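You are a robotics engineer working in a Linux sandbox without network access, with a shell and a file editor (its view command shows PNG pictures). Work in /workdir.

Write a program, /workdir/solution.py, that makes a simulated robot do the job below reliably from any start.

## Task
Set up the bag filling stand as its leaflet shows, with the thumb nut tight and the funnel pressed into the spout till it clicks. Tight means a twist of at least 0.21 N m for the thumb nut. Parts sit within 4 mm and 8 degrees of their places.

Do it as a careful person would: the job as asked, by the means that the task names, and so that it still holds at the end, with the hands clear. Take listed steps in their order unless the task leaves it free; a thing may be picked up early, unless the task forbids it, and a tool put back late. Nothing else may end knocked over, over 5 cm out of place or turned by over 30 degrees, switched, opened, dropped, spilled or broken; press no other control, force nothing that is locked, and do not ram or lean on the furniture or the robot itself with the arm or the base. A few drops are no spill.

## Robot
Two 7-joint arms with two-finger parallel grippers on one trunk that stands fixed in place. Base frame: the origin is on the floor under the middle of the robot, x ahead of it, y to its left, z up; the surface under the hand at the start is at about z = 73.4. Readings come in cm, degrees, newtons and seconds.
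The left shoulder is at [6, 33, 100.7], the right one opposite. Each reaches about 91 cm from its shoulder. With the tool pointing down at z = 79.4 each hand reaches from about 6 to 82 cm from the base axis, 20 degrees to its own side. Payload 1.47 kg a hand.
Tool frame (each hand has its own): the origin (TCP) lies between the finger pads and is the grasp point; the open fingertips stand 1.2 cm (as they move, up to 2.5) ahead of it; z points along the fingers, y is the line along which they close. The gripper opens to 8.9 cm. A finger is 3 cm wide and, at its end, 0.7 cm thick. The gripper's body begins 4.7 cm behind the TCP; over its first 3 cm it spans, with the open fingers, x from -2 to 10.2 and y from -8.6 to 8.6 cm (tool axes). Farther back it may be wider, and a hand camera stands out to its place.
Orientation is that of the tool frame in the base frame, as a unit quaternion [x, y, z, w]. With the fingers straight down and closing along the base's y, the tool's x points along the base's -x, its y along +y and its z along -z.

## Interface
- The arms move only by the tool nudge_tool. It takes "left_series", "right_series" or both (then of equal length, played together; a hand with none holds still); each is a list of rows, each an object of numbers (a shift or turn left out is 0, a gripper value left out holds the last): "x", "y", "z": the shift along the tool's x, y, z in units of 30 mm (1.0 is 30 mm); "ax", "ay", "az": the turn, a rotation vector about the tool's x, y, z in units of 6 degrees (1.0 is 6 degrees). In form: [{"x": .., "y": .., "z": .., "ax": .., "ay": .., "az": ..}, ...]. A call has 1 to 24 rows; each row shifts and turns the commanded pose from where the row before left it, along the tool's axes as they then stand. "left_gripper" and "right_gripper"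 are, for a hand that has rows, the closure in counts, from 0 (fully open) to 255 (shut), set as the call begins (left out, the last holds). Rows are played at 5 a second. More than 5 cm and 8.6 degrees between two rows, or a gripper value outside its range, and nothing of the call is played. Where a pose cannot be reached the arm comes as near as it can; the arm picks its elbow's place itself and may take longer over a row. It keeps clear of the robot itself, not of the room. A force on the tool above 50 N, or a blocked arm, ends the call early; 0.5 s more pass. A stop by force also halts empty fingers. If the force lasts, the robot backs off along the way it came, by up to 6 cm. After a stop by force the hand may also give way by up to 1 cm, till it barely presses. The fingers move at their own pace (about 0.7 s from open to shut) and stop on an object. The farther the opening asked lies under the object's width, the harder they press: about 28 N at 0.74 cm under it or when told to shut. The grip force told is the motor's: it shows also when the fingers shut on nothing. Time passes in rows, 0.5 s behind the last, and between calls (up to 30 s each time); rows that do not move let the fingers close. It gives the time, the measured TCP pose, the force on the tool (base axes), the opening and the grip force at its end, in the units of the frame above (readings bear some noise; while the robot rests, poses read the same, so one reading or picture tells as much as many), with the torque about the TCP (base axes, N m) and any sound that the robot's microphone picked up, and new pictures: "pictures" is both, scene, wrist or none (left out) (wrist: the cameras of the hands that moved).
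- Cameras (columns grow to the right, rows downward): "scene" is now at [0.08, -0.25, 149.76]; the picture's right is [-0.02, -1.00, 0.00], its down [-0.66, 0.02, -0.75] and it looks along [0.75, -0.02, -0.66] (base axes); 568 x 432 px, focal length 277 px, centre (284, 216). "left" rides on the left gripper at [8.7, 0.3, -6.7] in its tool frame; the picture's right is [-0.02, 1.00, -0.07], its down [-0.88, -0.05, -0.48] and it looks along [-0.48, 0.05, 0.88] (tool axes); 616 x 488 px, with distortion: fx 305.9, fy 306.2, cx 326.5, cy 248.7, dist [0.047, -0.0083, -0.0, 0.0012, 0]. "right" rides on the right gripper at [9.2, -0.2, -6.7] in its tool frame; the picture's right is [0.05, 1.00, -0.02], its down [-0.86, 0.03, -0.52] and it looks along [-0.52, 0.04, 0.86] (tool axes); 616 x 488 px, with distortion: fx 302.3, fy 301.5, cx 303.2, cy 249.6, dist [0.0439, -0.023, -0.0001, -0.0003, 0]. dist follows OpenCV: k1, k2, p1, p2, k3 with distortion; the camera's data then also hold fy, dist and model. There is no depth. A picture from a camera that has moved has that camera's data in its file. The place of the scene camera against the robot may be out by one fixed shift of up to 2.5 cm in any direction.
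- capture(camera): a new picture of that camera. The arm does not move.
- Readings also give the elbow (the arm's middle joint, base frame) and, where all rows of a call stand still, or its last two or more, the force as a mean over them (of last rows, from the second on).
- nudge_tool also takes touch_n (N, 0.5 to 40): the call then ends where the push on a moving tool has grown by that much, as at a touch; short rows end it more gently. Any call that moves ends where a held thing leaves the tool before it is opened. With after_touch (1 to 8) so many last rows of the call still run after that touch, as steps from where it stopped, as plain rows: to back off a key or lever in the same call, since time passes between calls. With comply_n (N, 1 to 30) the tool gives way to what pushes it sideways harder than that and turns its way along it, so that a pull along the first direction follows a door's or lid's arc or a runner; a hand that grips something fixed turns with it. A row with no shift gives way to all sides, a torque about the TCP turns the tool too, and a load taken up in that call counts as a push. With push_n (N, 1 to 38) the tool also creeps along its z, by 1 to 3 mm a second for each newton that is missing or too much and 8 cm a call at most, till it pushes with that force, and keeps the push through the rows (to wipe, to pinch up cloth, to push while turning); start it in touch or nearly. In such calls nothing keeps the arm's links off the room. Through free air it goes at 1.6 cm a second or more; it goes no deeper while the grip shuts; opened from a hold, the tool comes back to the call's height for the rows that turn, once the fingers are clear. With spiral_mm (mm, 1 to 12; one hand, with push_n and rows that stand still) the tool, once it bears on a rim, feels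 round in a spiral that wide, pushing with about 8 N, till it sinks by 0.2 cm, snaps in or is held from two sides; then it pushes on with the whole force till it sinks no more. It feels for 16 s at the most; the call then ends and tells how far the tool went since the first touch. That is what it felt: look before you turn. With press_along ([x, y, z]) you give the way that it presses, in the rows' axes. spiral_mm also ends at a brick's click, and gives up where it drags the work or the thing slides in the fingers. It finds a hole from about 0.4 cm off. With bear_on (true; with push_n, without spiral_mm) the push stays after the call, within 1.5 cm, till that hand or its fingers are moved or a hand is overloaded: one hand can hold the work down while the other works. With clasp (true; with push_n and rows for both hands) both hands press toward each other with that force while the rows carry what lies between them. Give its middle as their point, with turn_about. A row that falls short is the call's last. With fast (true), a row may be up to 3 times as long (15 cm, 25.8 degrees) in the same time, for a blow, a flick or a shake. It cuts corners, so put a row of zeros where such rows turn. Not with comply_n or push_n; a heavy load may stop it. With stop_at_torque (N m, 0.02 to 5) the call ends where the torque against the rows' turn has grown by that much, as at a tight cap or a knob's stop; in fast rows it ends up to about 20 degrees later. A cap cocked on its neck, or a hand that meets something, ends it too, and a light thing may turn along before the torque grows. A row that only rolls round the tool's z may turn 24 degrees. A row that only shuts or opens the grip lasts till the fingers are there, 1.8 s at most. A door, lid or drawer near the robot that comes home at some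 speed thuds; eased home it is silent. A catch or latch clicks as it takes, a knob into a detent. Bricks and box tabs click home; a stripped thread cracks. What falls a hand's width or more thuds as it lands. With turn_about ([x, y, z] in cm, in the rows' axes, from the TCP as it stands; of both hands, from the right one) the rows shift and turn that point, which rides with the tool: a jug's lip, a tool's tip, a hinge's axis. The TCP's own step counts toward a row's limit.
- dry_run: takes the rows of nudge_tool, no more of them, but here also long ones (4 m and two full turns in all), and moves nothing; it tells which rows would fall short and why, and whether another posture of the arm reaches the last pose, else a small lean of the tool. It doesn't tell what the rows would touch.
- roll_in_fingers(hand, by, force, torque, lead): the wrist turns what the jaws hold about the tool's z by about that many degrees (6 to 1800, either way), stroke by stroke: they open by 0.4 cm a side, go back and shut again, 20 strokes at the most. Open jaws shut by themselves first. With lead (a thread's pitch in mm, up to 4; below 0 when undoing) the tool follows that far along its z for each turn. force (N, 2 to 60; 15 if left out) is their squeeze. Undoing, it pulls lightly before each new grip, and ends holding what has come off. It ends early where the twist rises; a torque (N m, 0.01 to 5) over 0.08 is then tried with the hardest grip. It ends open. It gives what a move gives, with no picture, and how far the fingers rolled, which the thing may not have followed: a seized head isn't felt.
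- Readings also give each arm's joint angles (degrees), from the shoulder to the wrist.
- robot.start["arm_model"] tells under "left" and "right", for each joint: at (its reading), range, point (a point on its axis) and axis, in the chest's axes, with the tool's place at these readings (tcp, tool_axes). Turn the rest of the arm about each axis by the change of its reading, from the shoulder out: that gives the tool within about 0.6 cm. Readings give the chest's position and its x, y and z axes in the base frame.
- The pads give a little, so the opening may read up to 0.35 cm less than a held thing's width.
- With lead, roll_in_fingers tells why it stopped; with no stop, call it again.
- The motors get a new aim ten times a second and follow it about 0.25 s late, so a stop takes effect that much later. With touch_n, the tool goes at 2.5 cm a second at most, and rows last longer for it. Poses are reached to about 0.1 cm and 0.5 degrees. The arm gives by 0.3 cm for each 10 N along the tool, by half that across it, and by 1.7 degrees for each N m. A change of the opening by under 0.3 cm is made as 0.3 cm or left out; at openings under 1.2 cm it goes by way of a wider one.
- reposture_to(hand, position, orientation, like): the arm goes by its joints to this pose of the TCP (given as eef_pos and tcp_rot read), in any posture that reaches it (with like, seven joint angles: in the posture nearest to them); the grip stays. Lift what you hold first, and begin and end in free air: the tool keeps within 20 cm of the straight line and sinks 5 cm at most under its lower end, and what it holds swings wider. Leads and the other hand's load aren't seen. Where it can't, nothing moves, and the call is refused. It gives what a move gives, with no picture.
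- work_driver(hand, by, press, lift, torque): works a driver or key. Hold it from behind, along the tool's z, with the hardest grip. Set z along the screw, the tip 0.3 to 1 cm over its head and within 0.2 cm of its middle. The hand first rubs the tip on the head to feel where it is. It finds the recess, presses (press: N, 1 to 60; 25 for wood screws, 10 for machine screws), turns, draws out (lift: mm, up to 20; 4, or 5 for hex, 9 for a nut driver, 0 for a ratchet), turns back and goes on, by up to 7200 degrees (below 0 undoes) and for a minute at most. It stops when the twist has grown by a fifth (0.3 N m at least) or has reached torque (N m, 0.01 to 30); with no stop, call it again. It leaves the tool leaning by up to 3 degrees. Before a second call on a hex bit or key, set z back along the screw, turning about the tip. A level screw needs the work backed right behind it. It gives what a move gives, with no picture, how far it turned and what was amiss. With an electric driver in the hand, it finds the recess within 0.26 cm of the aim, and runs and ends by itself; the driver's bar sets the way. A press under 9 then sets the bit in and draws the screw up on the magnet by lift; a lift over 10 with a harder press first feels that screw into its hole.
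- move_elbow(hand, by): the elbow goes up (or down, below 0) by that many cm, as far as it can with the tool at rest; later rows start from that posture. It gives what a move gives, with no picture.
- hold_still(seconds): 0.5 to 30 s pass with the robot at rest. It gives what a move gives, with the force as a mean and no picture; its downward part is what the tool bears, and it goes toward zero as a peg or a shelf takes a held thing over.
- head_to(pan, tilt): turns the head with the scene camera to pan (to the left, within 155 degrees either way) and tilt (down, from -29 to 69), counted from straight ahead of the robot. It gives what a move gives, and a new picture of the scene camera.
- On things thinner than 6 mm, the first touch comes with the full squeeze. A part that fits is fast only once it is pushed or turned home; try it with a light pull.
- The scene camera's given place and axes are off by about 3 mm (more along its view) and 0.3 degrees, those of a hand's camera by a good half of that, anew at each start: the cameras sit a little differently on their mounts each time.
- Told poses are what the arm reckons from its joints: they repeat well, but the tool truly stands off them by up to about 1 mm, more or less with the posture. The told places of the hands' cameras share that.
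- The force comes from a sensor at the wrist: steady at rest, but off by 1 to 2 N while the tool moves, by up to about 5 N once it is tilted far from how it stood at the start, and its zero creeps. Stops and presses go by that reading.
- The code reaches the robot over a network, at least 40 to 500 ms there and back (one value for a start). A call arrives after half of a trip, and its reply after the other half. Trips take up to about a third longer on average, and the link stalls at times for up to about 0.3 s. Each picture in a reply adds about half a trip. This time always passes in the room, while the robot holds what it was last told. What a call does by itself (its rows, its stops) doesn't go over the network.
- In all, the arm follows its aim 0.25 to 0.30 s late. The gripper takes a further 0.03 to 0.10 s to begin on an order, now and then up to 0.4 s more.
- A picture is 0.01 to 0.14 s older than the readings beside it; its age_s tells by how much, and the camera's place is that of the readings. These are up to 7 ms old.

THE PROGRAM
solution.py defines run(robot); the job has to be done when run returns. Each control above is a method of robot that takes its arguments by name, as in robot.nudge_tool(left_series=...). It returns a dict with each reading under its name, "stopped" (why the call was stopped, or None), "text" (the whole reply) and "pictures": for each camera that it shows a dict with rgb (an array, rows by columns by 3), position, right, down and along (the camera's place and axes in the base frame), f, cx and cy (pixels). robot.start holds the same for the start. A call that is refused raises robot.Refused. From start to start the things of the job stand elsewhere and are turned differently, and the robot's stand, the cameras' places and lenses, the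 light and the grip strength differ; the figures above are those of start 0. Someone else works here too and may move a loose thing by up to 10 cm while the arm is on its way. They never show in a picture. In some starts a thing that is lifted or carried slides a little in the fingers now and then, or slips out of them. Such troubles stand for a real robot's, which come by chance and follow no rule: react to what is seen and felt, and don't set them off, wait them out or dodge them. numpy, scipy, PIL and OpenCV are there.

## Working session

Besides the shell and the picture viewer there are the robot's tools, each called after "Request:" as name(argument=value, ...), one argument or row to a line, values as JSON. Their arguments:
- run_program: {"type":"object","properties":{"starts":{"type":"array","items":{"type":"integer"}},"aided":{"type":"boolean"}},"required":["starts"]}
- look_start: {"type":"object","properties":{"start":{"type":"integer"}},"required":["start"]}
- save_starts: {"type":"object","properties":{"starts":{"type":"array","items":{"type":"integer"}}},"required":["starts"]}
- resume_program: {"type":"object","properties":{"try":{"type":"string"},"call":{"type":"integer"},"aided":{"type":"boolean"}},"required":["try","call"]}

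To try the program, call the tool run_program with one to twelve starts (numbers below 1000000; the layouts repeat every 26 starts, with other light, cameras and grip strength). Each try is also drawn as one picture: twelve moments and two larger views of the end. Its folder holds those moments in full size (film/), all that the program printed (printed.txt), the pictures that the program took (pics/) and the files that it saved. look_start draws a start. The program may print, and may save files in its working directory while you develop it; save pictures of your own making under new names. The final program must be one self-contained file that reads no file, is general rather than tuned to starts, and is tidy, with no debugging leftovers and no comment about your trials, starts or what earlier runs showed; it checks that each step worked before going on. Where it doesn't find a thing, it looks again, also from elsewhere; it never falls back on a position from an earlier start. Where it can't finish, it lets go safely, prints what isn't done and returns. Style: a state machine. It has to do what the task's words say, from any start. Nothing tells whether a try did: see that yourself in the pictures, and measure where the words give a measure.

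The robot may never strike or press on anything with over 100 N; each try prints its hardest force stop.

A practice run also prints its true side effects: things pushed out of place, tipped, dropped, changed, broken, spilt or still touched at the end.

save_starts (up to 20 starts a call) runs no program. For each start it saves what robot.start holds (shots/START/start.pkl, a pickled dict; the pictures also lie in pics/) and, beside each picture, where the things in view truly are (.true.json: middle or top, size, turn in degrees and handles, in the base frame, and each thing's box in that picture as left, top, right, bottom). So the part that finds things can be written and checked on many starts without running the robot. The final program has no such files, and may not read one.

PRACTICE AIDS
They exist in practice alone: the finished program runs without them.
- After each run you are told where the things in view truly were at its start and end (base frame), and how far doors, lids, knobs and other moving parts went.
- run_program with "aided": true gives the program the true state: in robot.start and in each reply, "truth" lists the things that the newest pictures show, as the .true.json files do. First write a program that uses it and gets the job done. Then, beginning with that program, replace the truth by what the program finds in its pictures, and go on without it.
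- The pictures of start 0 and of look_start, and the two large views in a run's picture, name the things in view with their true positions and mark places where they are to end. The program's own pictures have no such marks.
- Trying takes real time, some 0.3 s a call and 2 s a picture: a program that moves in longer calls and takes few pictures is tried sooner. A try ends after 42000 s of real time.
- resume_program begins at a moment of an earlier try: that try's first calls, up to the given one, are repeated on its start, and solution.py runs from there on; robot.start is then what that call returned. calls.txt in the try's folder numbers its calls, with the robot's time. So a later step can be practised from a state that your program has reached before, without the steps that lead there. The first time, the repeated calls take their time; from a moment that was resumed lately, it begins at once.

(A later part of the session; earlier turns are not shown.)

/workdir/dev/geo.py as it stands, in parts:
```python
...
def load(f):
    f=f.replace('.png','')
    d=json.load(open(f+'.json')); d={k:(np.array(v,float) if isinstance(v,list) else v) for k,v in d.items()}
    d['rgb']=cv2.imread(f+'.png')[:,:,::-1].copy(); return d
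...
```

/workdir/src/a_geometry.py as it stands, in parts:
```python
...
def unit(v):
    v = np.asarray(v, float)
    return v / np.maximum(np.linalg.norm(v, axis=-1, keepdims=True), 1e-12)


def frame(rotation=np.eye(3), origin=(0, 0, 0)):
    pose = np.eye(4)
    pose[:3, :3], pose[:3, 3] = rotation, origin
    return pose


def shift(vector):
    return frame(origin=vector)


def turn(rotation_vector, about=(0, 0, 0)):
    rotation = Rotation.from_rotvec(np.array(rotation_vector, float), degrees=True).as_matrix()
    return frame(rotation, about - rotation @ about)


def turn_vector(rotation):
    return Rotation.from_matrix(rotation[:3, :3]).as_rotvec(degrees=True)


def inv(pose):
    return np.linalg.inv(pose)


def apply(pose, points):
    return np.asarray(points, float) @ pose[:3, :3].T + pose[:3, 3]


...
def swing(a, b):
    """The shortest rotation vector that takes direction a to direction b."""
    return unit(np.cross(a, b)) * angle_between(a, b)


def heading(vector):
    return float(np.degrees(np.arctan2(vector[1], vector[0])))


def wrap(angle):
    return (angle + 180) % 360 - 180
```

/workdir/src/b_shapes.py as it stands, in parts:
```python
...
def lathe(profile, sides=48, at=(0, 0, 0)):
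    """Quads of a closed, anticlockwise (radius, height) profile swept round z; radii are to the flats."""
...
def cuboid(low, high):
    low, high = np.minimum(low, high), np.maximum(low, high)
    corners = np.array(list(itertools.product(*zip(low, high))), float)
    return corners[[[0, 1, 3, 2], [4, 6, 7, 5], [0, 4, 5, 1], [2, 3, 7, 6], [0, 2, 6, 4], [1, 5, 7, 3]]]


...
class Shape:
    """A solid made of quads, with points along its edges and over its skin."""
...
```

```bash
cd /workdir; cat > src/d_kinematics.py <<'E'
# ----------------------------------------------------------------------------
# Arm kinematics
# ----------------------------------------------------------------------------

class Arm:
    """One arm's chain of joints, in the base frame."""

    ROLL_LIMIT = 150
    EASY_POSTURE = np.array([0., 20, 0, 95, 0, 60, 0])

    def __init__(self, model, chest):
        self.rest = np.array(model['at'])
        self.limits = np.array(model['range'])
        self.points = apply(chest, model['point'])
        self.axes = unit(np.array(model['axis']) @ chest[:3, :3].T)
        tool_axes = Rotation.from_matrix(np.array(model['tool_axes']).T).as_matrix()
        self.tool = chest @ frame(tool_axes, model['tcp'])
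        self.shoulder, elbow, wrist, flange = self.points[[0, 3, 4, 6]]
        self.length = np.linalg.norm(elbow - self.shoulder) + np.linalg.norm(wrist - elbow)
        wrist_in_tool = apply(inv(self.tool), wrist)
        self.wrist_back, self.wrist_aside = -wrist_in_tool[2], np.linalg.norm(wrist_in_tool[:2])
        self.roll_sign = np.sign(self.axes[6] @ self.tool[:3, 2])

    def forward(self, joints):
        """The tool's pose and its Jacobian (cm and degrees per degree)."""
        pose, axes, points = np.eye(4), [], []
        for axis, point, angle in zip(self.axes, self.points, joints - self.rest):
            axes.append(pose[:3, :3] @ axis)
            points.append(apply(pose, point))
            pose = pose @ turn(axis * angle, point)
        pose = pose @ self.tool
        return pose, np.r_[np.radians(np.cross(axes, pose[:3, 3] - points)).T, np.transpose(axes)]

    def follow(self, joints, poses):
        """The joint angles that track the poses with the least joint motion."""
        track = []
        for goal in poses:
            for _ in range(2):
                pose, jacobian = self.forward(joints)
                error = np.r_[goal[:3, 3] - pose[:3, 3], turn_vector(goal @ inv(pose))]
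                joints = joints + jacobian.T @ np.linalg.solve(jacobian @ jacobian.T + 1e-4 * np.eye(6), error)
            track.append(joints)
        return np.array(track)

    def shoulder_in_tool(self, poses):
        return np.einsum('...ij,...i->...j', poses[..., :3, :3], self.shoulder - poses[..., :3, 3])

    def slack(self, poses):
        """How much farther the wrist could stretch at these tool poses."""
        seen = self.shoulder_in_tool(poses)
        return self.length - np.hypot(seen[..., 2] + self.wrist_back,
                                      np.linalg.norm(seen[..., :2], axis=-1) - self.wrist_aside)

    def roll(self, poses):
        """About where the last joint stands at these tool poses, with the elbow up."""
        inward = unit((self.shoulder - poses[..., :3, 3] + self.wrist_back * poses[..., :3, 2]) * [1, 1, 0])
        along = poses[..., :3, 2]
        inward = inward - (along - Z) * ((inward * along).sum(-1) / np.maximum(1 - along[..., 2], 1e-6))[..., None]
        seen = np.einsum('...ij,...i->...j', poses[..., :3, :3], -inward)
        return -self.roll_sign * np.degrees(np.arctan2(seen[..., 1], seen[..., 0]))

    def posture(self, pose):
        """An elbow-up posture near the given tool pose."""
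        joints = self.EASY_POSTURE.copy()
        joints[0] = self.axes[0, 2] * heading(pose[:3, 3] - self.wrist_back * pose[:3, 2] - self.shoulder)
        joints[6] = self.roll(pose)
        return joints


E
python3 - <<'E'
exec(open('/workdir/src/a_geometry.py').read()); exec(open('/workdir/src/d_kinematics.py').read())
import pickle,time
m,c,log=pickle.load(open('runs/007_start0/log.pkl','rb'))
A={h:Arm(m[h],shift(c)) for h in m}
print(A['left'].length,A['left'].wrist_back,A['left'].wrist_aside,A['right'].length,A['right'].wrist_back)
np.set_printoptions(precision=0,suppress=True,linewidth=150)
for h,q0,p0,p1,q1,p2 in log[:20]:
    a=A[h]; T0=frame(p0[1],p0[0]); T1=frame(p2[1],p2[0]); rv=turn_vector(inv(T0)@T1)
    path=[frame((T0@turn(rv*t))[:3,:3],p0[0]+t*(p2[0]-p0[0])) for t in np.linspace(0,1,15)]
    t=time.time(); q=a.follow(np.array(q0),path)[-1]
    print(h,np.array(q1),q-q1,'roll err %.0f slack %.1f fk %.2f  %.3fs'%(a.roll(T1)-q1[6],a.slack(T1),np.linalg.norm(a.forward(np.array(q1))[0][:3,3]-p2[0]),time.time()-t))
E
```

```text
64.87845458725414 24.679429343851098 7.60251058939488 64.87442631145774 24.679066545116285
left [  21.   -1.    4.  126.    0.   56. -120.] [-0.  0. -0. -0. -0.  0. -0.] roll err -0 slack 24.3 fk 0.13  0.007s
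left [ 12.   2.  22. 118. -46.  48.  48.] [-0.  0. -0. -0. -0.  0.  0.] roll err -23 slack 21.9 fk 0.10  0.007s
left [ 30. -16.   4. 134.   1.  62. -79.] [-1. -0.  1.  0.  0. -0. -0.] roll err 1 slack 27.8 fk 0.05  0.006s
left [  22.    0.   -6.  117.  -11.   60. -116.] [ 0.  0. -0.  0.  0. -0. -0.] roll err -5 slack 20.7 fk 0.07  0.006s
left [ 25.  -1.  -0. 107.  -0.  75.  32.] [ 2. -0. -2.  0. -0. -0.  0.] roll err 0 slack 16.4 fk 0.07  0.006s
left [ 20. -11.  11. 133. -14.  42. 114.] [ 1.  0. -1. -0. -0.  0.  0.] roll err -7 slack 27.4 fk 0.08  0.006s
left [16. 24.  5. 74. -2. 82. 52.] [ 0.  0. -0.  0.  0. -0. -0.] roll err -1 slack 6.4 fk 0.08  0.006s
left [ 16. -11.   4. 127.  14.  53. 114.] [ 0. -0. -0.  0. -0. -0.  0.] roll err 6 slack 25.0 fk 0.04  0.006s
left [ 6. 21. -3. 80.  1. 80. 25.] [ 1.  0. -1.  0.  0. -0. -0.] roll err 1 slack 7.7 fk 0.07  0.006s
left [  9. -26.   7. 160.  31.  12.  99.] [-2.  0.  2. -0.  2.  0. -2.] roll err 21 slack 41.5 fk 0.10  0.006s
left [ -7.  -6.  22. 130.   2.  55. 123.] [ 0.  0. -0. -0. -0. -0.  0.] roll err 2 slack 26.1 fk 0.05  0.006s
left [ -4.  39.  25.  60. -20.  93.   8.] [-1.  0.  2.  0. -1.  0.  0.] roll err -7 slack 3.4 fk 0.05  0.006s
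left [ -5.  31.  32.  73. -16.  80.  -5.] [-1.  0.  1. -0. -0.  0.  0.] roll err -9 slack 6.2 fk 0.03  0.006s
left [ -3.   4.  43. 104.  -4.  74.   8.] [ 1. -0. -1.  0.  0. -0. -0.] roll err -3 slack 15.3 fk 0.08  0.006s
right [  10.   16.    8.   89.   -2.   76. -112.] [ 1. -0. -1.  0.  0. -0. -0.] roll err -1 slack 10.4 fk 0.02  0.006s
right [  11.   25.   22.   89.   17.   63. -139.] [ 1.  0. -1. -0.  0.  0. -0.] roll err 4 slack 10.5 fk 0.04  0.006s
right [   2.   30.    6.   66.   -3.   84. -123.] [ 1. -0. -1. -0.  1.  0. -0.] roll err -2 slack 4.6 fk 0.05  0.006s
right [  24.   34.   12.   65.   -6.   88. -108.] [-1.  0.  2. -0. -1.  0.  0.] roll err -3 slack 4.3 fk 0.08  0.006s
right [ 13.  16. -13.  90.   4.  74.  -2.] [ 1.  0. -2. -0.  1.  0. -0.] roll err 2 slack 10.8 fk 0.07  0.006s
right [ 17. -18.  13. 139.   6.  22. 121.] [-1.  0.  1.  0.  1. -0. -1.] roll err 5 slack 30.2 fk 0.10  0.006s
```

```bash
cd /workdir; cat > src/c_parts.py <<'E'
# ----------------------------------------------------------------------------
# The stand and its parts. Each stands on its origin with z up. The base's
# origin is under the post, and its ring lies toward -x.
# ----------------------------------------------------------------------------

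BASE, DISH, SLEEVE, RING_ARM, NUT, SPOUT, FUNNEL = (
    'stand base', 'spill dish', 'spacer sleeve', 'ring arm', 'thumb nut', 'bag spout', 'funnel')
LEAFLET_ORDER = (DISH, SLEEVE, RING_ARM, NUT, SPOUT, FUNNEL)

SPAN, PLATE, POST_TOP = 7.9, 1.2, 17.0
SLEEVE_LENGTH, ARM_HEIGHT, NUT_HEIGHT, SPOUT_HEIGHT, SPOUT_TUBE, FUNNEL_NECK = 12.9, 1.52, 1.42, 6.3, 4.6, 1.5
ARM_TOP = PLATE + SLEEVE_LENGTH + ARM_HEIGHT

PIECES = {
    BASE: [cuboid((-13.2, -6.2, 0), (2.5, 6.2, PLATE)),
           lathe([(4.05, PLATE), (4.45, PLATE), (4.45, 1.6), (4.05, 1.6)], at=-SPAN * X),
           lathe([(0, PLATE), (.57, PLATE), (.57, 15.3), (.4, 15.55), (0, 15.55)], 4),
           lathe([(0, 15.55), (.35, 15.55), (.35, 16.9), (.27, POST_TOP), (0, POST_TOP)], 16)],
    DISH: [lathe([(0, 0), (3.9, 0), (3.9, .7), (4.4, 2.5), (4.12, 2.5), (3.65, .7), (3.65, .3), (0, .3)])],
    SLEEVE: [lathe([(1.05, 0), (1.3, 0), (1.3, SLEEVE_LENGTH), (1.05, SLEEVE_LENGTH), (.88, 12.7), (.88, .2)], 32)],
    RING_ARM: [lathe([(1.8, 0), (2.67, 0), (2.67, ARM_HEIGHT), (2, ARM_HEIGHT), (1.8, 1.3)], at=-SPAN * X),
               cuboid((-5.45, -1.03, 0), (-1.52, 1.03, ARM_HEIGHT)),
               lathe([(.75, 0), (1.52, 0), (1.52, ARM_HEIGHT), (.75, ARM_HEIGHT), (.62, 1.4), (.62, .12)], 4)],
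    NUT: [lathe([(.36, 0), (1.3, 0), (1.45, .2), (1.45, 1.22), (1.3, NUT_HEIGHT), (.36, NUT_HEIGHT)], 10)],
    SPOUT: [lathe([(1.2, 0), (1.45, 0), (1.72, .6), (1.72, SPOUT_TUBE), (2.29, SPOUT_TUBE), (2.29, SPOUT_HEIGHT),
                   (1.6, SPOUT_HEIGHT), (1.47, 6.15), (1.47, 4.6), (1.2, 4.6)], 32)],
    FUNNEL: [lathe([(1.1, 0), (1.25, 0), (1.42, .3), (1.42, FUNNEL_NECK), (1.95, FUNNEL_NECK), (1.95, 2.4), (1.5, 2.4),
                    (5.15, 5.9), (5.15, 7.6), (4.9, 7.6), (4.9, 6), (1.1, 2.4)])],
}

# seat: the part's place on the base. entry: how far above it the part first meets the stand.
# spins: in how many turns about its axis it is taken or fitted. pinch: the point that the finger
# ends reach, closing along x. slope: the lean of the wall there. width: what lies between the pads.
HANDLING = {
    DISH: dict(seat=(-SPAN, 0, PLATE), entry=0.5, spins=24, pinch=(3.83, 0, 0.85), slope=15, width=0.5, pitch=30),
    SLEEVE: dict(seat=(0, 0, PLATE), entry=POST_TOP - PLATE, spins=24, pinch=(0, 0, 9.8), width=2.6, pitch=60,
                 reversible=True),
    RING_ARM: dict(seat=(0, 0, PLATE + SLEEVE_LENGTH), entry=POST_TOP - PLATE - SLEEVE_LENGTH, spins=1,
                   pinch=(0, 0, 0.25), across=90, width=3.04, pitch=30, reversible=True),
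    NUT: dict(seat=(0, 0, ARM_TOP), entry=POST_TOP - ARM_TOP, spins=10, pinch=(0, 0, 0.25), width=2.9, pitch=30,
              reversible=True),
    SPOUT: dict(seat=(-SPAN, 0, ARM_TOP - SPOUT_TUBE), entry=SPOUT_TUBE, spins=24, pinch=(0, 0, 4.85), width=4.58,
                pitch=60),
    FUNNEL: dict(seat=(-SPAN, 0, ARM_TOP - SPOUT_TUBE + SPOUT_HEIGHT - FUNNEL_NECK), entry=FUNNEL_NECK, spins=24,
                 pinch=(4.92, 0, 6.05), width=0.5, pitch=40),
}


class Part:
    """A part at its true size: its shape, how it is taken, and where it is believed to be."""

    def __init__(self, name, scale, seat=(0, 0, 0), entry=0, spins=1, pinch=(0, 0, 0), slope=0, across=0,
                 width=0, pitch=0, reversible=False):
        self.name, self.reversible, self.most_pitch = name, reversible, pitch
        self.shape = Shape(*(scale * piece for piece in PIECES[name]))
        self.seat, self.entry, self.width = shift(scale * np.array(seat)), scale * entry, scale * width
        self.spins = np.array([turn(Z * 360 * i / spins) for i in range(spins)])
        self.pinch = (shift(scale * np.array(pinch)) @ turn(Z * across) @ turn(Y * slope)
                      @ frame(np.c_[Y, X, -Z]))
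        self.pose = None

    def grasp(self, pitch, flipped=False, aside=0.0):
        """The tool's pose in the part's frame, leaning by pitch about the line along which the fingers close."""
        side = -1 if pitch > 0 else 1
        corner = side * (FINGER_HALF_WIDTH * (1 - abs(pitch) / 45) + aside)
        return (self.pinch @ turn(Z * 180 * flipped) @ shift(corner * X) @ turn(Y * pitch)
                @ shift((-side * FINGER_HALF_WIDTH, 0, -finger_reach(self.width))))

    def skin(self):
        return apply(self.pose, self.shape.skin)


# ----------------------------------------------------------------------------
# The gripper's shape, in the tool's frame
# ----------------------------------------------------------------------------

FULL_OPENING, FINGER_HALF_WIDTH = 8.87, 1.5


def finger_reach(opening):
    return float(np.interp(opening, [0, 1.9, 3.3, 4.7, 5.8, 6.8, 7.9, FULL_OPENING],
                           [2.44, 2.52, 2.47, 2.32, 2.14, 1.92, 1.59, 1.21]))


def gripper_boxes(opening, camera):
    """Boxes (low and high corners) round the fingers, their links, the body, the camera and the wrist."""
    tip, pad, half = finger_reach(opening), opening / 2, FINGER_HALF_WIDTH
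    finger = np.array([[(-half, pad, tip - 1.1), (half, pad + 0.7, tip)],
                       [(-half, pad, tip - 4.0), (half, pad + 1.3, tip - 1.1)],
                       [(-half, pad, tip - 5.7), (half, pad + 2.8, tip - 4.0)],
                       [(-half, pad, -9.0), (half, 5.4 + 0.8 * pad, tip - 5.7)]])
    body = np.array([[(-2.6, -5.3, -8), (2.6, 5.3, -4.7)],
                     [(-5.9, -5.3, -19), (3.8, 5.3, -8)],
                     [camera + (-1.8, -1.8, -3.3), camera + (2.6, 1.8, 1.0)],
                     [(3, -1.5, -12.5), (camera[0], 1.5, camera[2] - 1.2)],
                     [(-11, -11, -33), (11, 11, -20)]])
    return np.sort(np.concatenate([finger, finger * [1, -1, 1], body]), axis=1)


def gap_to_boxes(points, boxes):
    """The least distance from the points to the boxes; below zero where one lies inside."""
    least = np.inf
    for low, high in boxes:
        outside = np.maximum(low - points, points - high)
        worst = outside.max(1)
        near = worst < min(least, 6.0)
        if near.any():
            gaps = np.linalg.norm(np.maximum(outside[near], 0), axis=1) + np.minimum(worst[near], 0)
            least = min(least, gaps.min())
    return float(min(least, 6.0))


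E
cat > src/f_hand.py <<'E'
# ----------------------------------------------------------------------------
# Moving a hand
# ----------------------------------------------------------------------------

class Setback(Exception):
    """A step did not go as meant; the state machine decides how to go on."""


FINGERS_DOWN = frame(np.diag([1., -1, -1]))


def tool_pose(position, yaw, lean=(0, 0, 0)):
    """Fingers down with the camera toward yaw, then leant by a level rotation vector."""
    return shift(position) @ turn(lean) @ turn(Z * yaw) @ FINGERS_DOWN


def yaw_and_lean(pose):
    lean = swing(-Z, pose[:3, 2])
    return heading((turn(-lean) @ pose)[:3, 0]), lean


def between(start, goal, step=4.0, extra_turns=0):
    """Poses from just after start to goal, near enough to each other to be rows."""
    (yaw, lean), (end_yaw, end_lean) = yaw_and_lean(start), yaw_and_lean(goal)
    way, spin, tip = goal[:3, 3] - start[:3, 3], wrap(end_yaw - yaw) + 360 * extra_turns, end_lean - lean
    count = int(max(np.linalg.norm(way) / step, (abs(spin) + np.linalg.norm(tip)) / 8.2)) + 1
    return [tool_pose(start[:3, 3] + t * way, yaw + t * spin, lean + t * tip)
            for t in np.arange(1, count + 1) / count]


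class Link:
    """The robot's controls, with the newest readings."""

    def __init__(self, robot):
        self.robot, self.readings = robot, robot.start

    def call(self, control, **arguments):
        try:
            reply = getattr(self.robot, control)(**arguments)
        except self.robot.Refused as refusal:
            raise Setback(f'{control} was refused: {refusal}') from refusal
        if 'left_eef_pos' in reply:
            self.readings = reply
        return reply


class Hand:
    """One arm with its gripper and camera."""

    def __init__(self, link, side):
        self.link, self.side = link, side
        start = link.robot.start
        chest = frame(np.transpose(start['chest axes']), start['chest position'])
        self.arm = Arm(start['arm_model'][side], chest)
        picture = start['pictures'].get(side) or link.call('capture', camera=side)['pictures'][side]
        self.mount = inv(self.pose) @ camera_pose(picture)
        self.correction = np.eye(4)
        outward = np.sign(self.arm.shoulder[1])
        self.parking = tool_pose(self.arm.shoulder + (28, 24 * outward, 4), 0)

    def reading(self, name):
        return np.array(self.link.readings[f'{self.side}_{name}'], float)

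    @property
    def pose(self):
        return frame(Rotation.from_quat(self.reading('tcp_rot')).as_matrix(), self.reading('eef_pos'))

    @property
    def opening(self):
        return float(self.reading('width'))

    def boxes(self, opening=None):
        return gripper_boxes(self.opening if opening is None else opening, self.mount[:3, 3])

    def rows(self, poses):
        steps = [inv(a) @ b for a, b in zip([self.pose, *poses], poses)]
        return [dict(zip(('x', 'y', 'z', 'ax', 'ay', 'az'), np.r_[step[:3, 3] / 3, turn_vector(step) / 6].tolist()))
                for step in steps]

    def play(self, poses, opening=None, **options):
        """Runs through the poses and gives the last reply; ends at the first stop."""
        rows = self.rows(poses)
        if opening is not None:
            options[f'{self.side}_gripper'] = int(np.clip(round(255 * (1 - opening / FULL_OPENING)), 0, 255))
        for first in range(0, len(rows), 24):
            reply = self.link.call('nudge_tool', **{f'{self.side}_series': rows[first:first + 24]}, **options)
            if reply['stopped']:
                break
        return reply

    def move(self, goal, step=4.0, **options):
        return self.play(between(self.pose, goal, step), **options)

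    def set_opening(self, opening):
        return self.play([self.pose], opening)

    def can_follow(self, poses, margin=8):
        track = self.arm.follow(self.reading('joint angles'), [self.pose, *poses])
        spare = np.minimum(track - self.arm.limits[:, 0], self.arm.limits[:, 1] - track)
        return bool((spare >= np.minimum(margin, spare[0] - 2)).all() and np.abs(np.diff(track, axis=0)).max() < 45)

    def within_reach(self, pose, slack=1.0):
        """The pose, drawn toward the shoulder as far as it takes to reach it."""
        inward = unit((self.arm.shoulder - pose[:3, 3]) * [1, 1, 0])
        for _ in range(4):
            pose = shift(inward * max(0, slack - self.arm.slack(pose))) @ pose
        return pose


E
cat > src/g_planner.py <<'E'
# ----------------------------------------------------------------------------
# Free space: ways to travel, to take a part and to put it down
# ----------------------------------------------------------------------------

BACK_OFF = 5.0


class Space:
    """The table and the points above it that a hand and its load must keep off."""

    def __init__(self, table, points):
        self.table, self.points, self.tree = table, points, cKDTree(points)

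    def gap(self, pose, boxes, load=None):
        """The least distance of the gripper and its load (points in the tool's frame) from things."""
        near = self.points[self.tree.query_ball_point(apply(pose, -13 * Z), 28)]
        gap = gap_to_boxes(apply(inv(pose), near), boxes)
        if load is not None:
            load = apply(pose, load)
            gap = min(gap, self.tree.query(load, distance_upper_bound=4)[0].min(), load[:, 2].min() - self.table)
        return gap

    def over_table(self, pose, boxes):
        """Whether the fingers are off the table and the rest of the hand well off it."""
        heights = pose[2, 3] + (boxes * pose[2, :3]).min(1).sum(1) - self.table
        return heights[[0, 1, 4, 5]].min() > 0.1 and np.delete(heights, [0, 1, 4, 5]).min() > 1.0

    def route(self, hand, goal, load=None, opening=None):
        """The lowest way up, across and down to the goal that is free and within the joints' ranges."""
        start, boxes = hand.pose, hand.boxes(max(hand.opening, opening or 0))
        ends = [min(1.5, self.gap(pose, boxes, load) - 0.4) for pose in (start, goal)]
        slack = min(1.5, hand.arm.slack(start), hand.arm.slack(goal))
        for height, turns in itertools.product(self.table + np.arange(6, 46, 3), (0, 1, -1)):
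            over = [shift(Z * max(0, height - pose[2, 3])) @ pose for pose in (start, goal)]
            legs = [between(start, over[0], 3.2), between(*over, 3.8, turns), between(over[1], goal, 3.2)]
            if len(legs[1]) > 55:
                continue
            legs = [[hand.within_reach(pose, slack) for pose in leg] for leg in legs]
            needs = [ends[0]] * len(legs[0]) + [2.0] * len(legs[1]) + [ends[1]] * len(legs[2])
            path = sum(legs, [])
            if all(self.gap(pose, boxes, load) >= need for pose, need in zip(path, needs)) and hand.can_follow(path):
                return path
        return None

    def best_pose(self, hand, poses, opening, rise=0.0, extra=0.0, least_gap=0.15):
        """The cost and index of the best of the tool poses, each to be left backward and reached from above."""
        arm, boxes = hand.arm, hand.boxes(opening)
        variants = np.array([poses, poses @ shift(-BACK_OFF * Z), shift(rise * Z) @ poses])
        slack, roll = arm.slack(variants), np.abs(arm.roll(variants)).max(0)
        lean = np.degrees(np.arccos(np.clip(-poses[:, 2, 2], -1, 1)))
        costs = (extra + (lean / 35) ** 2 + (roll / 160) ** 4 + np.maximum(0, 1 - slack.min(0) / 5) ** 2 * 3
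                 + np.maximum(0, slack.max(0) - 32) / 8)
        costs[(slack.min(0) < 1.0) | (slack.max(0) > 44) | (roll > arm.ROLL_LIMIT) | (lean > 62)] = np.inf
        best = np.inf, None
        for index in np.argsort(costs):
            if costs[index] >= best[0]:
                break
            if not self.over_table(poses[index], boxes):
                continue
            swept = boxes - np.array([BACK_OFF * Z, 0 * Z])
            gap = self.gap(poses[index], swept)
            cost = costs[index] + 4 * max(0, 1 - gap / 3) ** 2
            if gap > least_gap and cost < best[0]:
                best = cost, index
        return best


E
cat > dev/exp1.py <<'E'
import pickle, time
def camera_pose(p): return frame(np.transpose([p['right'],p['down'],p['along']]),p['position'])
TN={BASE:'filling stand base',FUNNEL:'filling funnel'}
def extra(rep): return {k:v for k,v in rep.items() if not k.startswith(('left_','right_','chest','head','stopped in')) and 'joints allow' not in k and k not in('text','truth','pictures')}
def run(robot):
    link=Link(robot); H={s:Hand(link,s) for s in('left','right')}
    T={}
    def upd(rep=None):
        for o in (rep or link.readings)['truth']: T[o['name']]=o
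    upd(); b=T[TN[BASE]]; s=(b['size'][2]/17+b['size'][1]/15.7+b['size'][0]/12.4)/3; table=b['foot_top_z'][0]
    P={n:Part(n,s,**HANDLING.get(n,{})) for n in PIECES}
    def true_pose(n):
        o=T[TN.get(n,n)]; return shift(o['centre'])@turn(Z*(o['yaw']+{BASE:90,RING_ARM:90,NUT:18}.get(n,0)))@shift(-P[n].shape.middle)
    for n in P: P[n].pose=true_pose(n)
    clutter=[]
    for n,o in T.items():
        if n in [TN.get(k,k) for k in P]: continue
        sz=np.array(o['size'])/2; pts=Shape(cuboid(-sz,sz)).skin[::5]
        if 'leaflet' in n: pts=pts[(pts[:,1]+sz[1])>(pts[:,2]+sz[2])*0.4]
        clutter.append(apply(shift(o['centre'])@turn(Z*o['yaw']),pts))
    def space(*skip): return Space(table,np.concatenate(clutter+[p.skin() for p in P.values() if p.name not in skip]))
    def say(tag,h,rep): print(tag,h.side,h.pose[:3,3],'F',h.reading('ft_force'),'T',h.reading('wrist_torque'),'w',h.opening,h.reading('grip_force'),extra(rep))
    def go(h,goal,sp,load=None,opening=None):
        t=time.time(); path=sp.route(h,goal,load,opening); assert path
        rep=h.play(path,opening); h.move(goal)
        if rep['stopped']: say('go',h,rep)
    def pic(h,n):
        upd(link.call('capture',camera=h.side)); o=T[TN.get(n,n)]; print('   truth',n,o['centre'],o['yaw'],o['tilt'],o['foot_top_z'],'base',T[TN[BASE]]['centre'],T[TN[BASE]]['yaw'],'rel',(inv(true_pose(BASE))@true_pose(n))[:3,3].round(2),'seat',P[n].seat[:3,3].round(2))
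    for h in H.values(): go(h,h.parking,space())
    for n in LEAFLET_ORDER:
        p=P[n]; sp=space(n); best=(np.inf,); t=time.time(); P[BASE].pose=true_pose(BASE)
        for h in H.values():
            for pitch in range(-p.most_pitch,p.most_pitch+1,10):
                for fl in (0,1):
                    g=p.grasp(pitch,fl); a=p.pose@p.spins@g; c=P[BASE].pose@p.seat@p.spins@g
                    c0=abs(pitch)/(3 if n==NUT else 30)
                    if c0>best[0]: continue
                    c1,i=sp.best_pose(h,a,p.width+2,3)
                    if c0+c1>best[0]: continue
                    c2,j=sp.best_pose(h,c,p.width+1.5,p.entry+1)
                    if c0+c1+c2<best[0]: best=(c0+c1+c2,h,pitch,g,a[i],c[j])
        _,h,pitch,g,a,c=best; print('=====',n,best[0],h.side,pitch,'plan %.1fs'%(time.time()-t))
        for o in H.values():
            if o is not h and np.linalg.norm(o.pose[:3,3]-o.parking[:3,3])>2: go(o,o.parking,space())
        go(h,a@shift(-BACK_OFF*Z),space(),None,p.width+2); pic(h,n)
        say('down',h,h.move(a,1.0,touch_n=4)); say('grip',h,h.set_opening(0)); h.move(shift(3*Z)@h.pose); pic(h,n)
        go(h,shift((p.entry+1)*Z)@c,sp,apply(inv(g),p.shape.skin)); pic(h,n)
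        say('weigh',h,link.call('hold_still',seconds=1))
        d=(P[BASE].pose@p.seat)[:3,3]-true_pose(n)[:3,3]; d[2]=0; c=shift(d)@c
        h.move(shift((p.entry+.6)*Z)@c)
        say('insert',h,h.move(shift(-.3*Z)@c,0.25 if p.entry<5 else 0.5,touch_n=4)); pic(h,n)
        if n==NUT:
            for k in range(3):
                say('roll',h,link.call('roll_in_fingers',hand=h.side,by=720,lead=1.25,torque=0.3)); pic(h,n)
        h.set_opening(p.width+1.5); h.move(h.pose@shift(-BACK_OFF*Z)); pic(h,n); p.pose=true_pose(n)
    top=apply(p.pose,(0,0,9+2.4)); yaw=yaw_and_lean(h.pose)[0]
    go(h,tool_pose(top,yaw),space(),None,2.0)
    say('touch',h,h.move(shift(-7*Z)@h.pose,0.5,touch_n=3)); pic(h,n)
    for k in range(10):
        say('press',h,h.play([shift(-.2*Z)@h.pose]*3))
        if h.reading('ft_force')[2]>38: break
    h.move(shift(8*Z)@h.pose); pic(h,n)
    go(h,h.parking,space())
E
cat src/{a,b,c,d,f,g}_*.py dev/exp1.py > solution.py; python3 -c "import solution"; python3 - <<'E'
import pickle,numpy as np
from solution import *
for s in range(13):
    d=pickle.load(open(f'/workdir/shots/{s}/start.pkl','rb'))
    o=''
    for h in('left','right'):
        m=inv(frame(Rotation.from_quat(d[h+'_tcp_rot']).as_matrix(),d[h+'_eef_pos']))@camera_pose(d['pictures'][h]); p=d['pictures'][h]
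        o+=f"{m[:3,3].round(1)} {m[:3,2].round(2)} f{p['f']:.0f} {p['rgb'].shape[:2]} | "
    print(s,o)
E
```

```text
0 [ 8.7  0.4 -6.7] [-0.48  0.05  0.88] f306 (488, 616) | [ 9.4 -0.2 -6.6] [-0.52  0.04  0.86] f302 (488, 616) | 
1 [ 8.4  0.6 -6.7] [-0.49  0.03  0.87] f297 (488, 616) | [ 8.5 -0.4 -6.5] [-0.55  0.02  0.83] f283 (488, 616) | 
2 [ 8.5 -0.2 -7. ] [-0.52 -0.02  0.85] f275 (488, 616) | [ 8.8  0.1 -7. ] [-0.57  0.03  0.82] f340 (488, 616) | 
3 [ 8.8  0.1 -6.5] [-0.45 -0.04  0.89] f321 (488, 616) | [ 8.9 -0.  -6.4] [-0.56  0.03  0.83] f263 (488, 616) | 
4 [ 9.   0.5 -6.4] [-0.57  0.01  0.82] f265 (488, 616) | [ 8.6  0.2 -6.5] [-0.48  0.05  0.87] f294 (488, 616) | 
5 [ 9.3  0.1 -6.8] [-0.47  0.02  0.88] f316 (488, 616) | [ 8.8  0.5 -6.7] [-0.53  0.01  0.84] f279 (488, 616) | 
6 [ 9.2  0.  -6.6] [-0.49  0.07  0.87] f261 (488, 616) | [ 9.2 -0.3 -7. ] [-0.48  0.03  0.87] f285 (488, 616) | 
7 [ 8.6  0.5 -7. ] [-0.47 -0.02  0.88] f277 (488, 616) | [ 9.2 -0.6 -6.5] [-0.53  0.05  0.85] f321 (488, 616) | 
8 [ 8.6 -0.2 -6.6] [-0.56  0.07  0.82] f284 (488, 616) | [ 9.1 -0.3 -6.9] [-0.49 -0.02  0.87] f290 (488, 616) | 
9 [ 8.8  0.5 -6.7] [-0.5   0.01  0.86] f265 (488, 616) | [ 8.7 -0.1 -6.9] [-0.45  0.01  0.89] f301 (488, 616) | 
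10 [ 8.7 -0.4 -7. ] [-0.45 -0.04  0.89] f300 (488, 616) | [ 9.3  0.1 -6.6] [-0.5   0.05  0.86] f259 (488, 616) | 
11 [ 9.2  0.6 -6.7] [-0.55  0.07  0.83] f312 (488, 616) | [ 8.5 -0.2 -6.4] [-0.45  0.05  0.89] f260 (488, 616) | 
12 [ 9.2  0.1 -7. ] [-0.57 -0.06  0.82] f280 (488, 616) | [ 9.3 -0.5 -6.5] [-0.45 -0.    0.89] f284 (488, 616) | 
```

Request:
run_program(
  starts=[2],
  aided=true,
)

```text
start 2: the program ran to its end; ended at 344 s after 134 calls; force stops 0; side effects: none; picture: runs/008_start2/film.png
truly, at the start (base frame, cm): spill dish middle [66.8, 24.8, 73.5], turned 57.0 degrees; spacer sleeve middle [68.8, 9.1, 78.7], turned -110.0 degrees; ring arm middle [43.9, 24.1, 73.0], turned 81.0 degrees; bag spout middle [53.3, 8.2, 75.4], turned 65.0 degrees; thumb nut middle [42.3, -13.4, 73.0], turned -16.0 degrees; filling funnel middle [38.0, -6.0, 76.1], turned -175.0 degrees; filling stand base middle [59.5, -1.6, 80.7], turned -51.0 degrees; burnt bar middle [49.3, -36.2, 73.9], turned -81.0 degrees; bar rest middle [49.3, -36.2, 72.8], turned -81.0 degrees; terminal nut middle [61.2, -40.5, 80.8], turned -88.0 degrees; funnel rest middle [68.3, -20.2, 73.7], turned -123.0 degrees
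truly, at the end (base frame, cm): spill dish middle [57.8, -3.1, 74.7], turned 85.0 degrees; spacer sleeve middle [63.8, 1.8, 79.9], turned -96.0 degrees; ring arm middle [60.3, -1.0, 86.9], turned -50.0 degrees; bag spout middle [57.7, -3.2, 85.9], turned 24.0 degrees; thumb nut middle [63.8, 1.9, 88.7], turned 25.0 degrees; filling funnel middle [54.7, 3.4, 77.9], turned -59.0 degrees; sealer press arm middle [62.0, -72.2, 99.1], turned to 100.0 degrees (shut 0.0, open 100.0); terminal nut middle [61.7, -61.4, 80.8], turned -88.0 degrees; scrap tray middle [45.9, -72.4, 73.3], turned -59.0 degrees; new bar middle [61.5, -50.9, 79.5], turned -89.0 degrees; terminal nut middle [61.2, -40.5, 80.8], turned -88.0 degrees; bag sealer middle [61.3, -54.7, 78.3], turned -89.0 degrees; burnt bar middle [49.3, -36.2, 73.9], turned -81.0 degrees; bar rest middle [49.3, -36.2, 72.8], turned -81.0 degrees
truly, parts that move: sealer press arm turns from 0 (shut) to 100 (open) degrees: 100 at the start, 100 to 100 on the way, 100 at the end
2.9 ] seat [-7.9   0.   15.82]
   truth funnel [57.6, -3.4, 94.0] 174.0 1 [90.1, 98.0] base [59.6, -1.6, 80.7] -51.0 rel [-8.04 -0.14 18.  ] seat [-7.9   0.   15.82]
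weigh right [59.56 -7.76 99.03] F [-0.1 -0.3 -0.3] T [ 0.04 -0.02  0.  ] w 0.6 27.5 {'stopped': None, 't': 312.7}
insert right [59.72 -7.55 97.9 ] F [ 0.1 -0.3  0.6] T [0.05 0.01 0.  ] w 0.6 27.0 {'stopped': "stopped in row 6 (right hand): the force on the tool changed by as much as was asked; the commanded pose now lies on the row's line, as far along as the tool got", 't': 315.4}
   truth funnel [57.8, -3.2, 92.9] 174.0 2 [88.8, 96.9] base [59.6, -1.6, 80.7] -51.0 rel [-7.76 -0.11 16.9 ] seat [-7.9   0.   15.82]
   truth funnel [54.5, 3.4, 78.3] -57.0 149 [72.0, 84.5] base [59.6, -1.6, 80.7] -51.0 rel [-6.17  7.1   2.3 ] seat [-7.9   0.   15.82]
touch right [54.49  3.42 85.58] F [0.4 0.2 0.6] T [-0.02  0.01  0.02] w 2.0 0.0 {'stopped': "stopped in row 3 (right hand): the force on the tool changed by as much as was asked; the commanded pose now lies on the row's line, as far along as the tool got", 't': 323.2}
   truth funnel [54.7, 3.4, 77.9] -59.0 154 [72.1, 83.8] base [59.6, -1.6, 80.7] -51.0 rel [-6.01  6.97  1.9 ] seat [-7.9   0.   15.82]
press right [54.51  3.43 85.55] F [-0.5 -0.2  2.7] T [-0.12 -0.06 -0.02] w 2.0 0.4 {'stopped': None, 't': 324.8}
press right [54.54  3.45 85.53] F [-1.  -0.6  4.1] T [-0.14 -0.09 -0.06] w 2.0 0.6 {'stopped': None, 't': 326.1}
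press right [54.6   3.49 85.48] F [-1.1 -0.4  6.7] T [-0.27 -0.14 -0.04] w 2.0 0.2 {'stopped': None, 't': 327.3}
press right [54.62  3.49 85.46] F [-2.2 -0.7  9.6] T [-0.37 -0.24 -0.1 ] w 2.05 0.7 {'stopped': None, 't': 328.6}
press right [54.67  3.51 85.44] F [-3.8 -1.5 12.3] T [-0.47 -0.37 -0.19] w 2.05 2.2 {'stopped': None, 't': 329.9}
press right [54.67  3.54 85.43] F [-3.6 -1.5 13.4] T [-0.53 -0.39 -0.21] w 2.07 2.1 {'stopped': None, 't': 331.2}
press right [54.68  3.6  85.39] F [-4.9 -2.  16.1] T [-0.62 -0.49 -0.28] w 2.07 2.2 {'stopped': None, 't': 332.4}
press right [54.7   3.61 85.36] F [-6.  -2.5 18.7] T [-0.71 -0.58 -0.33] w 2.07 2.7 {'stopped': None, 't': 333.7}
press right [54.76  3.68 85.35] F [-7.3 -2.8 21.3] T [-0.84 -0.68 -0.39] w 2.12 3.1 {'stopped': None, 't': 335.0}
press right [54.77  3.7  85.34] F [-6.6 -3.1 22.5] T [-0.9  -0.69 -0.39] w 2.12 4.1 {'stopped': None, 't': 336.3}
   truth funnel [54.7, 3.4, 77.9] -59.0 154 [72.0, 83.8] base [59.6, -1.6, 80.7] -51.0 rel [-6.01  6.97  1.9 ] seat [-7.9   0.   15.82]
```

```bash
cd /workdir; sed -e "s/the force on the tool changed by as much as was asked; the commanded pose now lies on the row's line, as far along as the tool got/touch/" -e 's/base \[59.[56], -1.6, 80.7\] -51.0//' -e 's/seat .*//' runs/008_start2/printed.txt | head -68 | cut -c1-420
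```

```text
===== spill dish 3.38270634448151 left 0 plan 1.3s
   truth spill dish [66.8, 24.8, 73.5] 57.0 0 [72.2, 74.7]  rel [16.94 15.92  0.05] 
down left [62.43 23.85 75.47] F [ 0.2 -0.1  0. ] T [0.01 0.02 0.  ] w 2.48 0.0 {'stopped': None, 't': 22.7}
grip left [62.42 23.85 75.55] F [0.8 0.2 2.2] T [ 0.02 -0.18 -0.01] w 0.6 26.7 {'stopped': None, 't': 24.0}
   truth spill dish [66.5, 24.7, 76.4] 56.0 2 [74.9, 77.8]  rel [16.64 16.03  2.95] 
   truth spill dish [57.3, -3.4, 76.0] 84.0 2 [74.5, 77.4]  rel [-8.19 -0.01  2.55] 
weigh left [54.01 -6.09 78.05] F [0.1 0.  0. ] T [-0.02  0.03 -0.01] w 0.6 27.2 {'stopped': None, 't': 34.0}
insert left [54.34 -5.79 76.76] F [-0.3 -0.1  0.8] T [ 0.02 -0.05  0.  ] w 0.6 27.1 {'stopped': "stopped in row 7 (left hand): touch", 't': 37.0}
   truth spill dish [57.6, -3.1, 74.8] 84.0 1 [73.4, 76.1]  rel [-7.77  0.03  1.35] 
   truth spill dish [57.6, -3.1, 74.7] 84.0 0 [73.5, 76.0]  rel [-7.77  0.03  1.25] 
===== spacer sleeve 1.5640691682180399 left 10 plan 0.9s
   truth spacer sleeve [68.8, 9.1, 78.7] -110.0 0 [72.2, 85.1]  rel [8.61 2.46 0.05] 
down left [68.66  9.15 84.78] F [ 0.  -0.1  0.5] T [0.01 0.01 0.  ] w 4.6 0.0 {'stopped': None, 't': 48.5}
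grip left [68.66  9.15 84.78] F [ 0.  -0.1 -0.1] T [-0.02  0.02 -0.01] w 2.48 28.6 {'stopped': None, 't': 49.6}
   truth spacer sleeve [68.8, 9.1, 81.8] -110.0 1 [75.3, 88.2]  rel [8.61 2.46 3.15] 
   truth spacer sleeve [63.7, 1.8, 96.6] -96.0 1 [90.2, 103.1]  rel [ 0.05 -0.   17.95] 
weigh left [ 63.62   1.84 102.73] F [-0.1  0.  -0.4] T [-0.01  0.   -0.01] w 2.48 27.8 {'stopped': None, 't': 56.6}
insert left [63.64  1.89 86.11] F [ 0.9  0.8 -0.6] T [ 0.    0.03 -0.01] w 2.48 27.9 {'stopped': "stopped in row 10 (left hand): touch", 't': 65.7}
   truth spacer sleeve [63.8, 1.8, 80.0] -96.0 1 [73.6, 86.5]  rel [ 0.13 -0.06  1.35] 
   truth spacer sleeve [63.7, 1.8, 79.9] -96.0 0 [73.5, 86.3]  rel [ 0.05 -0.    1.25] 
===== ring arm 2.4031067396394543 left -10 plan 0.0s
   truth ring arm [43.9, 24.1, 73.0] 81.0 0 [72.2, 73.8]  rel [-4.33 33.15  0.04] 
down left [39.44 24.87 75.11] F [ 0.1 -0.3  0.4] T [ 0.04  0.   -0.01] w 5.13 0.0 {'stopped': None, 't': 75.3}
grip left [39.44 24.87 75.12] F [-0.1 -0.2  0. ] T [ 0.03 -0.02 -0.01] w 3.04 27.9 {'stopped': None, 't': 76.4}
   truth ring arm [43.9, 24.1, 76.0] 80.0 0 [75.2, 76.8]  rel [-4.27 33.21  3.04] 
   truth ring arm [60.1, -1.1, 91.1] -51.0 0 [90.3, 91.9]  rel [-4.000e-02  1.000e-02  1.814e+01] 
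weigh left [63.59  1.71 93.18] F [-0.1  0.1 -0.3] T [ 0.   -0.03 -0.01] w 3.04 27.7 {'stopped': None, 't': 87.5}
insert left [63.74  1.81 90.37] F [ 2.6  0.9 -1.5] T [ 0.08 -0.1   0.02] w 3.04 27.9 {'stopped': "stopped in row 13 (left hand): touch", 't': 91.7}
   truth ring arm [60.2, -1.0, 88.2] -51.0 0 [87.5, 89.0]  rel [ 0.1   0.03 15.24] 
   truth ring arm [60.3, -1.0, 86.9] -51.0 7 [85.4, 88.5]  rel [ 0.17 -0.04 13.94] 
===== thumb nut 4.846175822764222 left 0 plan 0.7s
   truth thumb nut [42.3, -13.4, 73.0] -16.0 0 [72.2, 73.7]  rel [-26.14   1.65   0.09] 
down left [ 42.29 -13.33  74.94] F [ 0.  -0.1  0.1] T [ 0.    0.   -0.01] w 4.97 0.1 {'stopped': None, 't': 103.3}
grip left [ 42.31 -13.32  74.97] F [0.  0.  0.3] T [ 0.    0.01 -0.01] w 2.88 28.6 {'stopped': None, 't': 104.6}
   truth thumb nut [42.4, -13.4, 76.0] -16.0 0 [75.3, 76.7]  rel [-26.07   1.59   3.09] 
   truth thumb nut [63.7, 1.9, 90.9] 57.0 0 [90.2, 91.6]  rel [ 0.12  0.08 17.99] 
weigh left [63.66  1.81 92.92] F [ 0.1 -0.2 -0.2] T [ 0.02  0.02 -0.01] w 2.88 27.3 {'stopped': None, 't': 113.1}
insert left [63.7   1.72 91.81] F [0.1 0.4 0.3] T [0.   0.01 0.  ] w 2.88 27.9 {'stopped': "stopped in row 6 (left hand): touch", 't': 115.9}
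   truth thumb nut [63.8, 1.8, 89.8] 57.0 0 [89.1, 90.5]  rel [ 0.13 -0.06 16.89] 
roll left [63.89  1.86 91.74] F [-0.1 -0.1  0.1] T [-0.01 -0.02  0.  ] w 4.39 0.1 {'stopped': None, 't': 157.5, 'fingers rolled': 720.0, 'strokes': 5}
   truth thumb nut [63.8, 1.9, 89.2] 29.0 0 [88.5, 89.9]  rel [1.900e-01 1.000e-02 1.629e+01] 
roll left [63.77  1.86 91.55] F [-0.3 -0.1  0.2] T [ 0.   -0.05 -0.01] w 4.49 0.0 {'stopped': None, 't': 207.3, 'fingers rolled': 720.0, 'strokes': 5}
   truth thumb nut [63.8, 1.9, 88.9] 28.0 0 [88.2, 89.6]  rel [1.900e-01 1.000e-02 1.599e+01] 
roll left [63.85  1.91 91.4 ] F [0.2 0.  0.1] T [-0.01  0.02  0.  ] w 4.44 0.1 {'stopped': None, 't': 257.7, 'fingers rolled': 720.0, 'strokes': 5}
   truth thumb nut [63.8, 1.9, 88.7] 25.0 0 [88.0, 89.4]  rel [ 0.12  0.08 15.79] 
   truth thumb nut [63.8, 1.9, 88.7] 25.0 0 [88.0, 89.4]  rel [ 0.12  0.08 15.79] 
===== bag spout 2.169962400718566 right 0 plan 2.5s
   truth bag spout [53.3, 8.2, 75.4] 65.0 0 [72.2, 78.5]  rel [-4.08 11.58  0.05] 
down right [53.28  8.21 79.48] F [ 0.2 -0.4  0.2] T [0.05 0.02 0.  ] w 6.6 0.0 {'stopped': None, 't': 278.0}
grip right [53.3   8.17 79.51] F [ 0.1 -0.3  0.1] T [0.05 0.02 0.01] w 4.53 27.7 {'stopped': None, 't': 280.0}
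   truth bag spout [53.3, 8.2, 78.5] 65.0 0 [75.3, 81.6]  rel [-4.08 11.58  3.15] 
   truth bag spout [57.8, -3.1, 92.0] 23.0 0 [88.8, 95.1]  rel [-7.69 -0.03 16.65] 
weigh right [57.72 -3.2  96.08] F [ 0.2 -0.2 -0.8] T [0.03 0.03 0.  ] w 4.53 28.0 {'stopped': None, 't': 288.1}
insert right [57.51 -3.21 90.63] F [ 1.7  0.7 -0.8] T [0.08 0.01 0.01] w 4.53 27.8 {'stopped': "stopped in row 22 (right hand): touch", 't': 294.2}
   truth bag spout [57.6, -3.1, 86.5] 23.0 3 [83.2, 89.8]  rel [-7.85  0.09 11.15] 
   truth bag spout [57.6, -3.0, 85.9] 22.0 3 [82.6, 89.2]  rel [-7.79  0.17 10.55] 
===== funnel 1.3956650758787799e-08 right 0 plan 0.1s
   truth funnel [38.0, -6.0, 76.1] -175.0 0 [72.2, 79.9]  rel [-24.91  10.17   0.1 ] 
down right [40.81 -9.98 80.82] F [ 0.2 -0.7  0.3] T [0.09 0.03 0.  ] w 2.53 0.0 {'stopped': None, 't': 303.4}
grip right [40.85 -9.95 80.92] F [ 0.7 -0.3  1.8] T [0.1  0.08 0.  ] w 0.6 27.3 {'stopped': None, 't': 304.4}
   truth funnel [38.0, -6.1, 78.9] -175.0 1 [74.9, 82.8]  rel [-24.97  10.1    2.9 ] 
   truth funnel [57.6, -3.4, 94.0] 174.0 1 [90.1, 98.0]  rel [-8.04 -0.14 18.  ] 
weigh right [59.56 -7.76 99.03] F [-0.1 -0.3 -0.3] T [ 0.04 -0.02  0.  ] w 0.6 27.5 {'stopped': None, 't': 312.7}
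insert right [59.72 -7.55 97.9 ] F [ 0.1 -0.3  0.6] T [0.05 0.01 0.  ] w 0.6 27.0 {'stopped': "stopped in row 6 (right hand): touch", 't': 315.4}
   truth funnel [57.8, -3.2, 92.9] 174.0 2 [88.8, 96.9]  rel [-7.76 -0.11 16.9 ] 
   truth funnel [54.5, 3.4, 78.3] -57.0 149 [72.0, 84.5]  rel [-6.17  7.1   2.3 ] 
touch right [54.49  3.42 85.58] F [0.4 0.2 0.6] T [-0.02  0.01  0.02] w 2.0 0.0 {'stopped': "stopped in row 3 (right hand): touch", 't': 323.2}
   truth funnel [54.7, 3.4, 77.9] -59.0 154 [72.1, 83.8]  rel [-6.01  6.97  1.9 ] 
```

```bash
cd /workdir; grep -n roll runs/008_start2/calls.txt; cat > dev/exp2.py <<'E'
import pickle, time
def extra(rep): return {k:v for k,v in rep.items() if not k.startswith(('left_','right_','chest','head','stopped in')) and 'joints allow' not in k and k not in('text','truth','pictures')}
def run(robot):
    print(robot.start.keys())
    def tr():
        T={o['name']:o for o in robot.capture(camera='left')['truth']}
        print('    ',[(n,T[n]['centre'],T[n]['yaw'],T[n]['tilt']) for n in('thumb nut','ring arm','filling stand base')])
    tr()
    for k in range(5):
        t=time.time()
        r=robot.roll_in_fingers(hand='left',by=280,lead=1.25,torque=0.3 if k<3 else 0.3+0.2*(k-2)); print(r['left_ft_force'],r['left_wrist_torque'],extra(r),time.time()-t); tr()
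E
cp dev/exp2.py solution.py
```

```text
72:72 157.5 s roll_in_fingers
74:74 207.3 s roll_in_fingers
76:76 257.7 s roll_in_fingers
```

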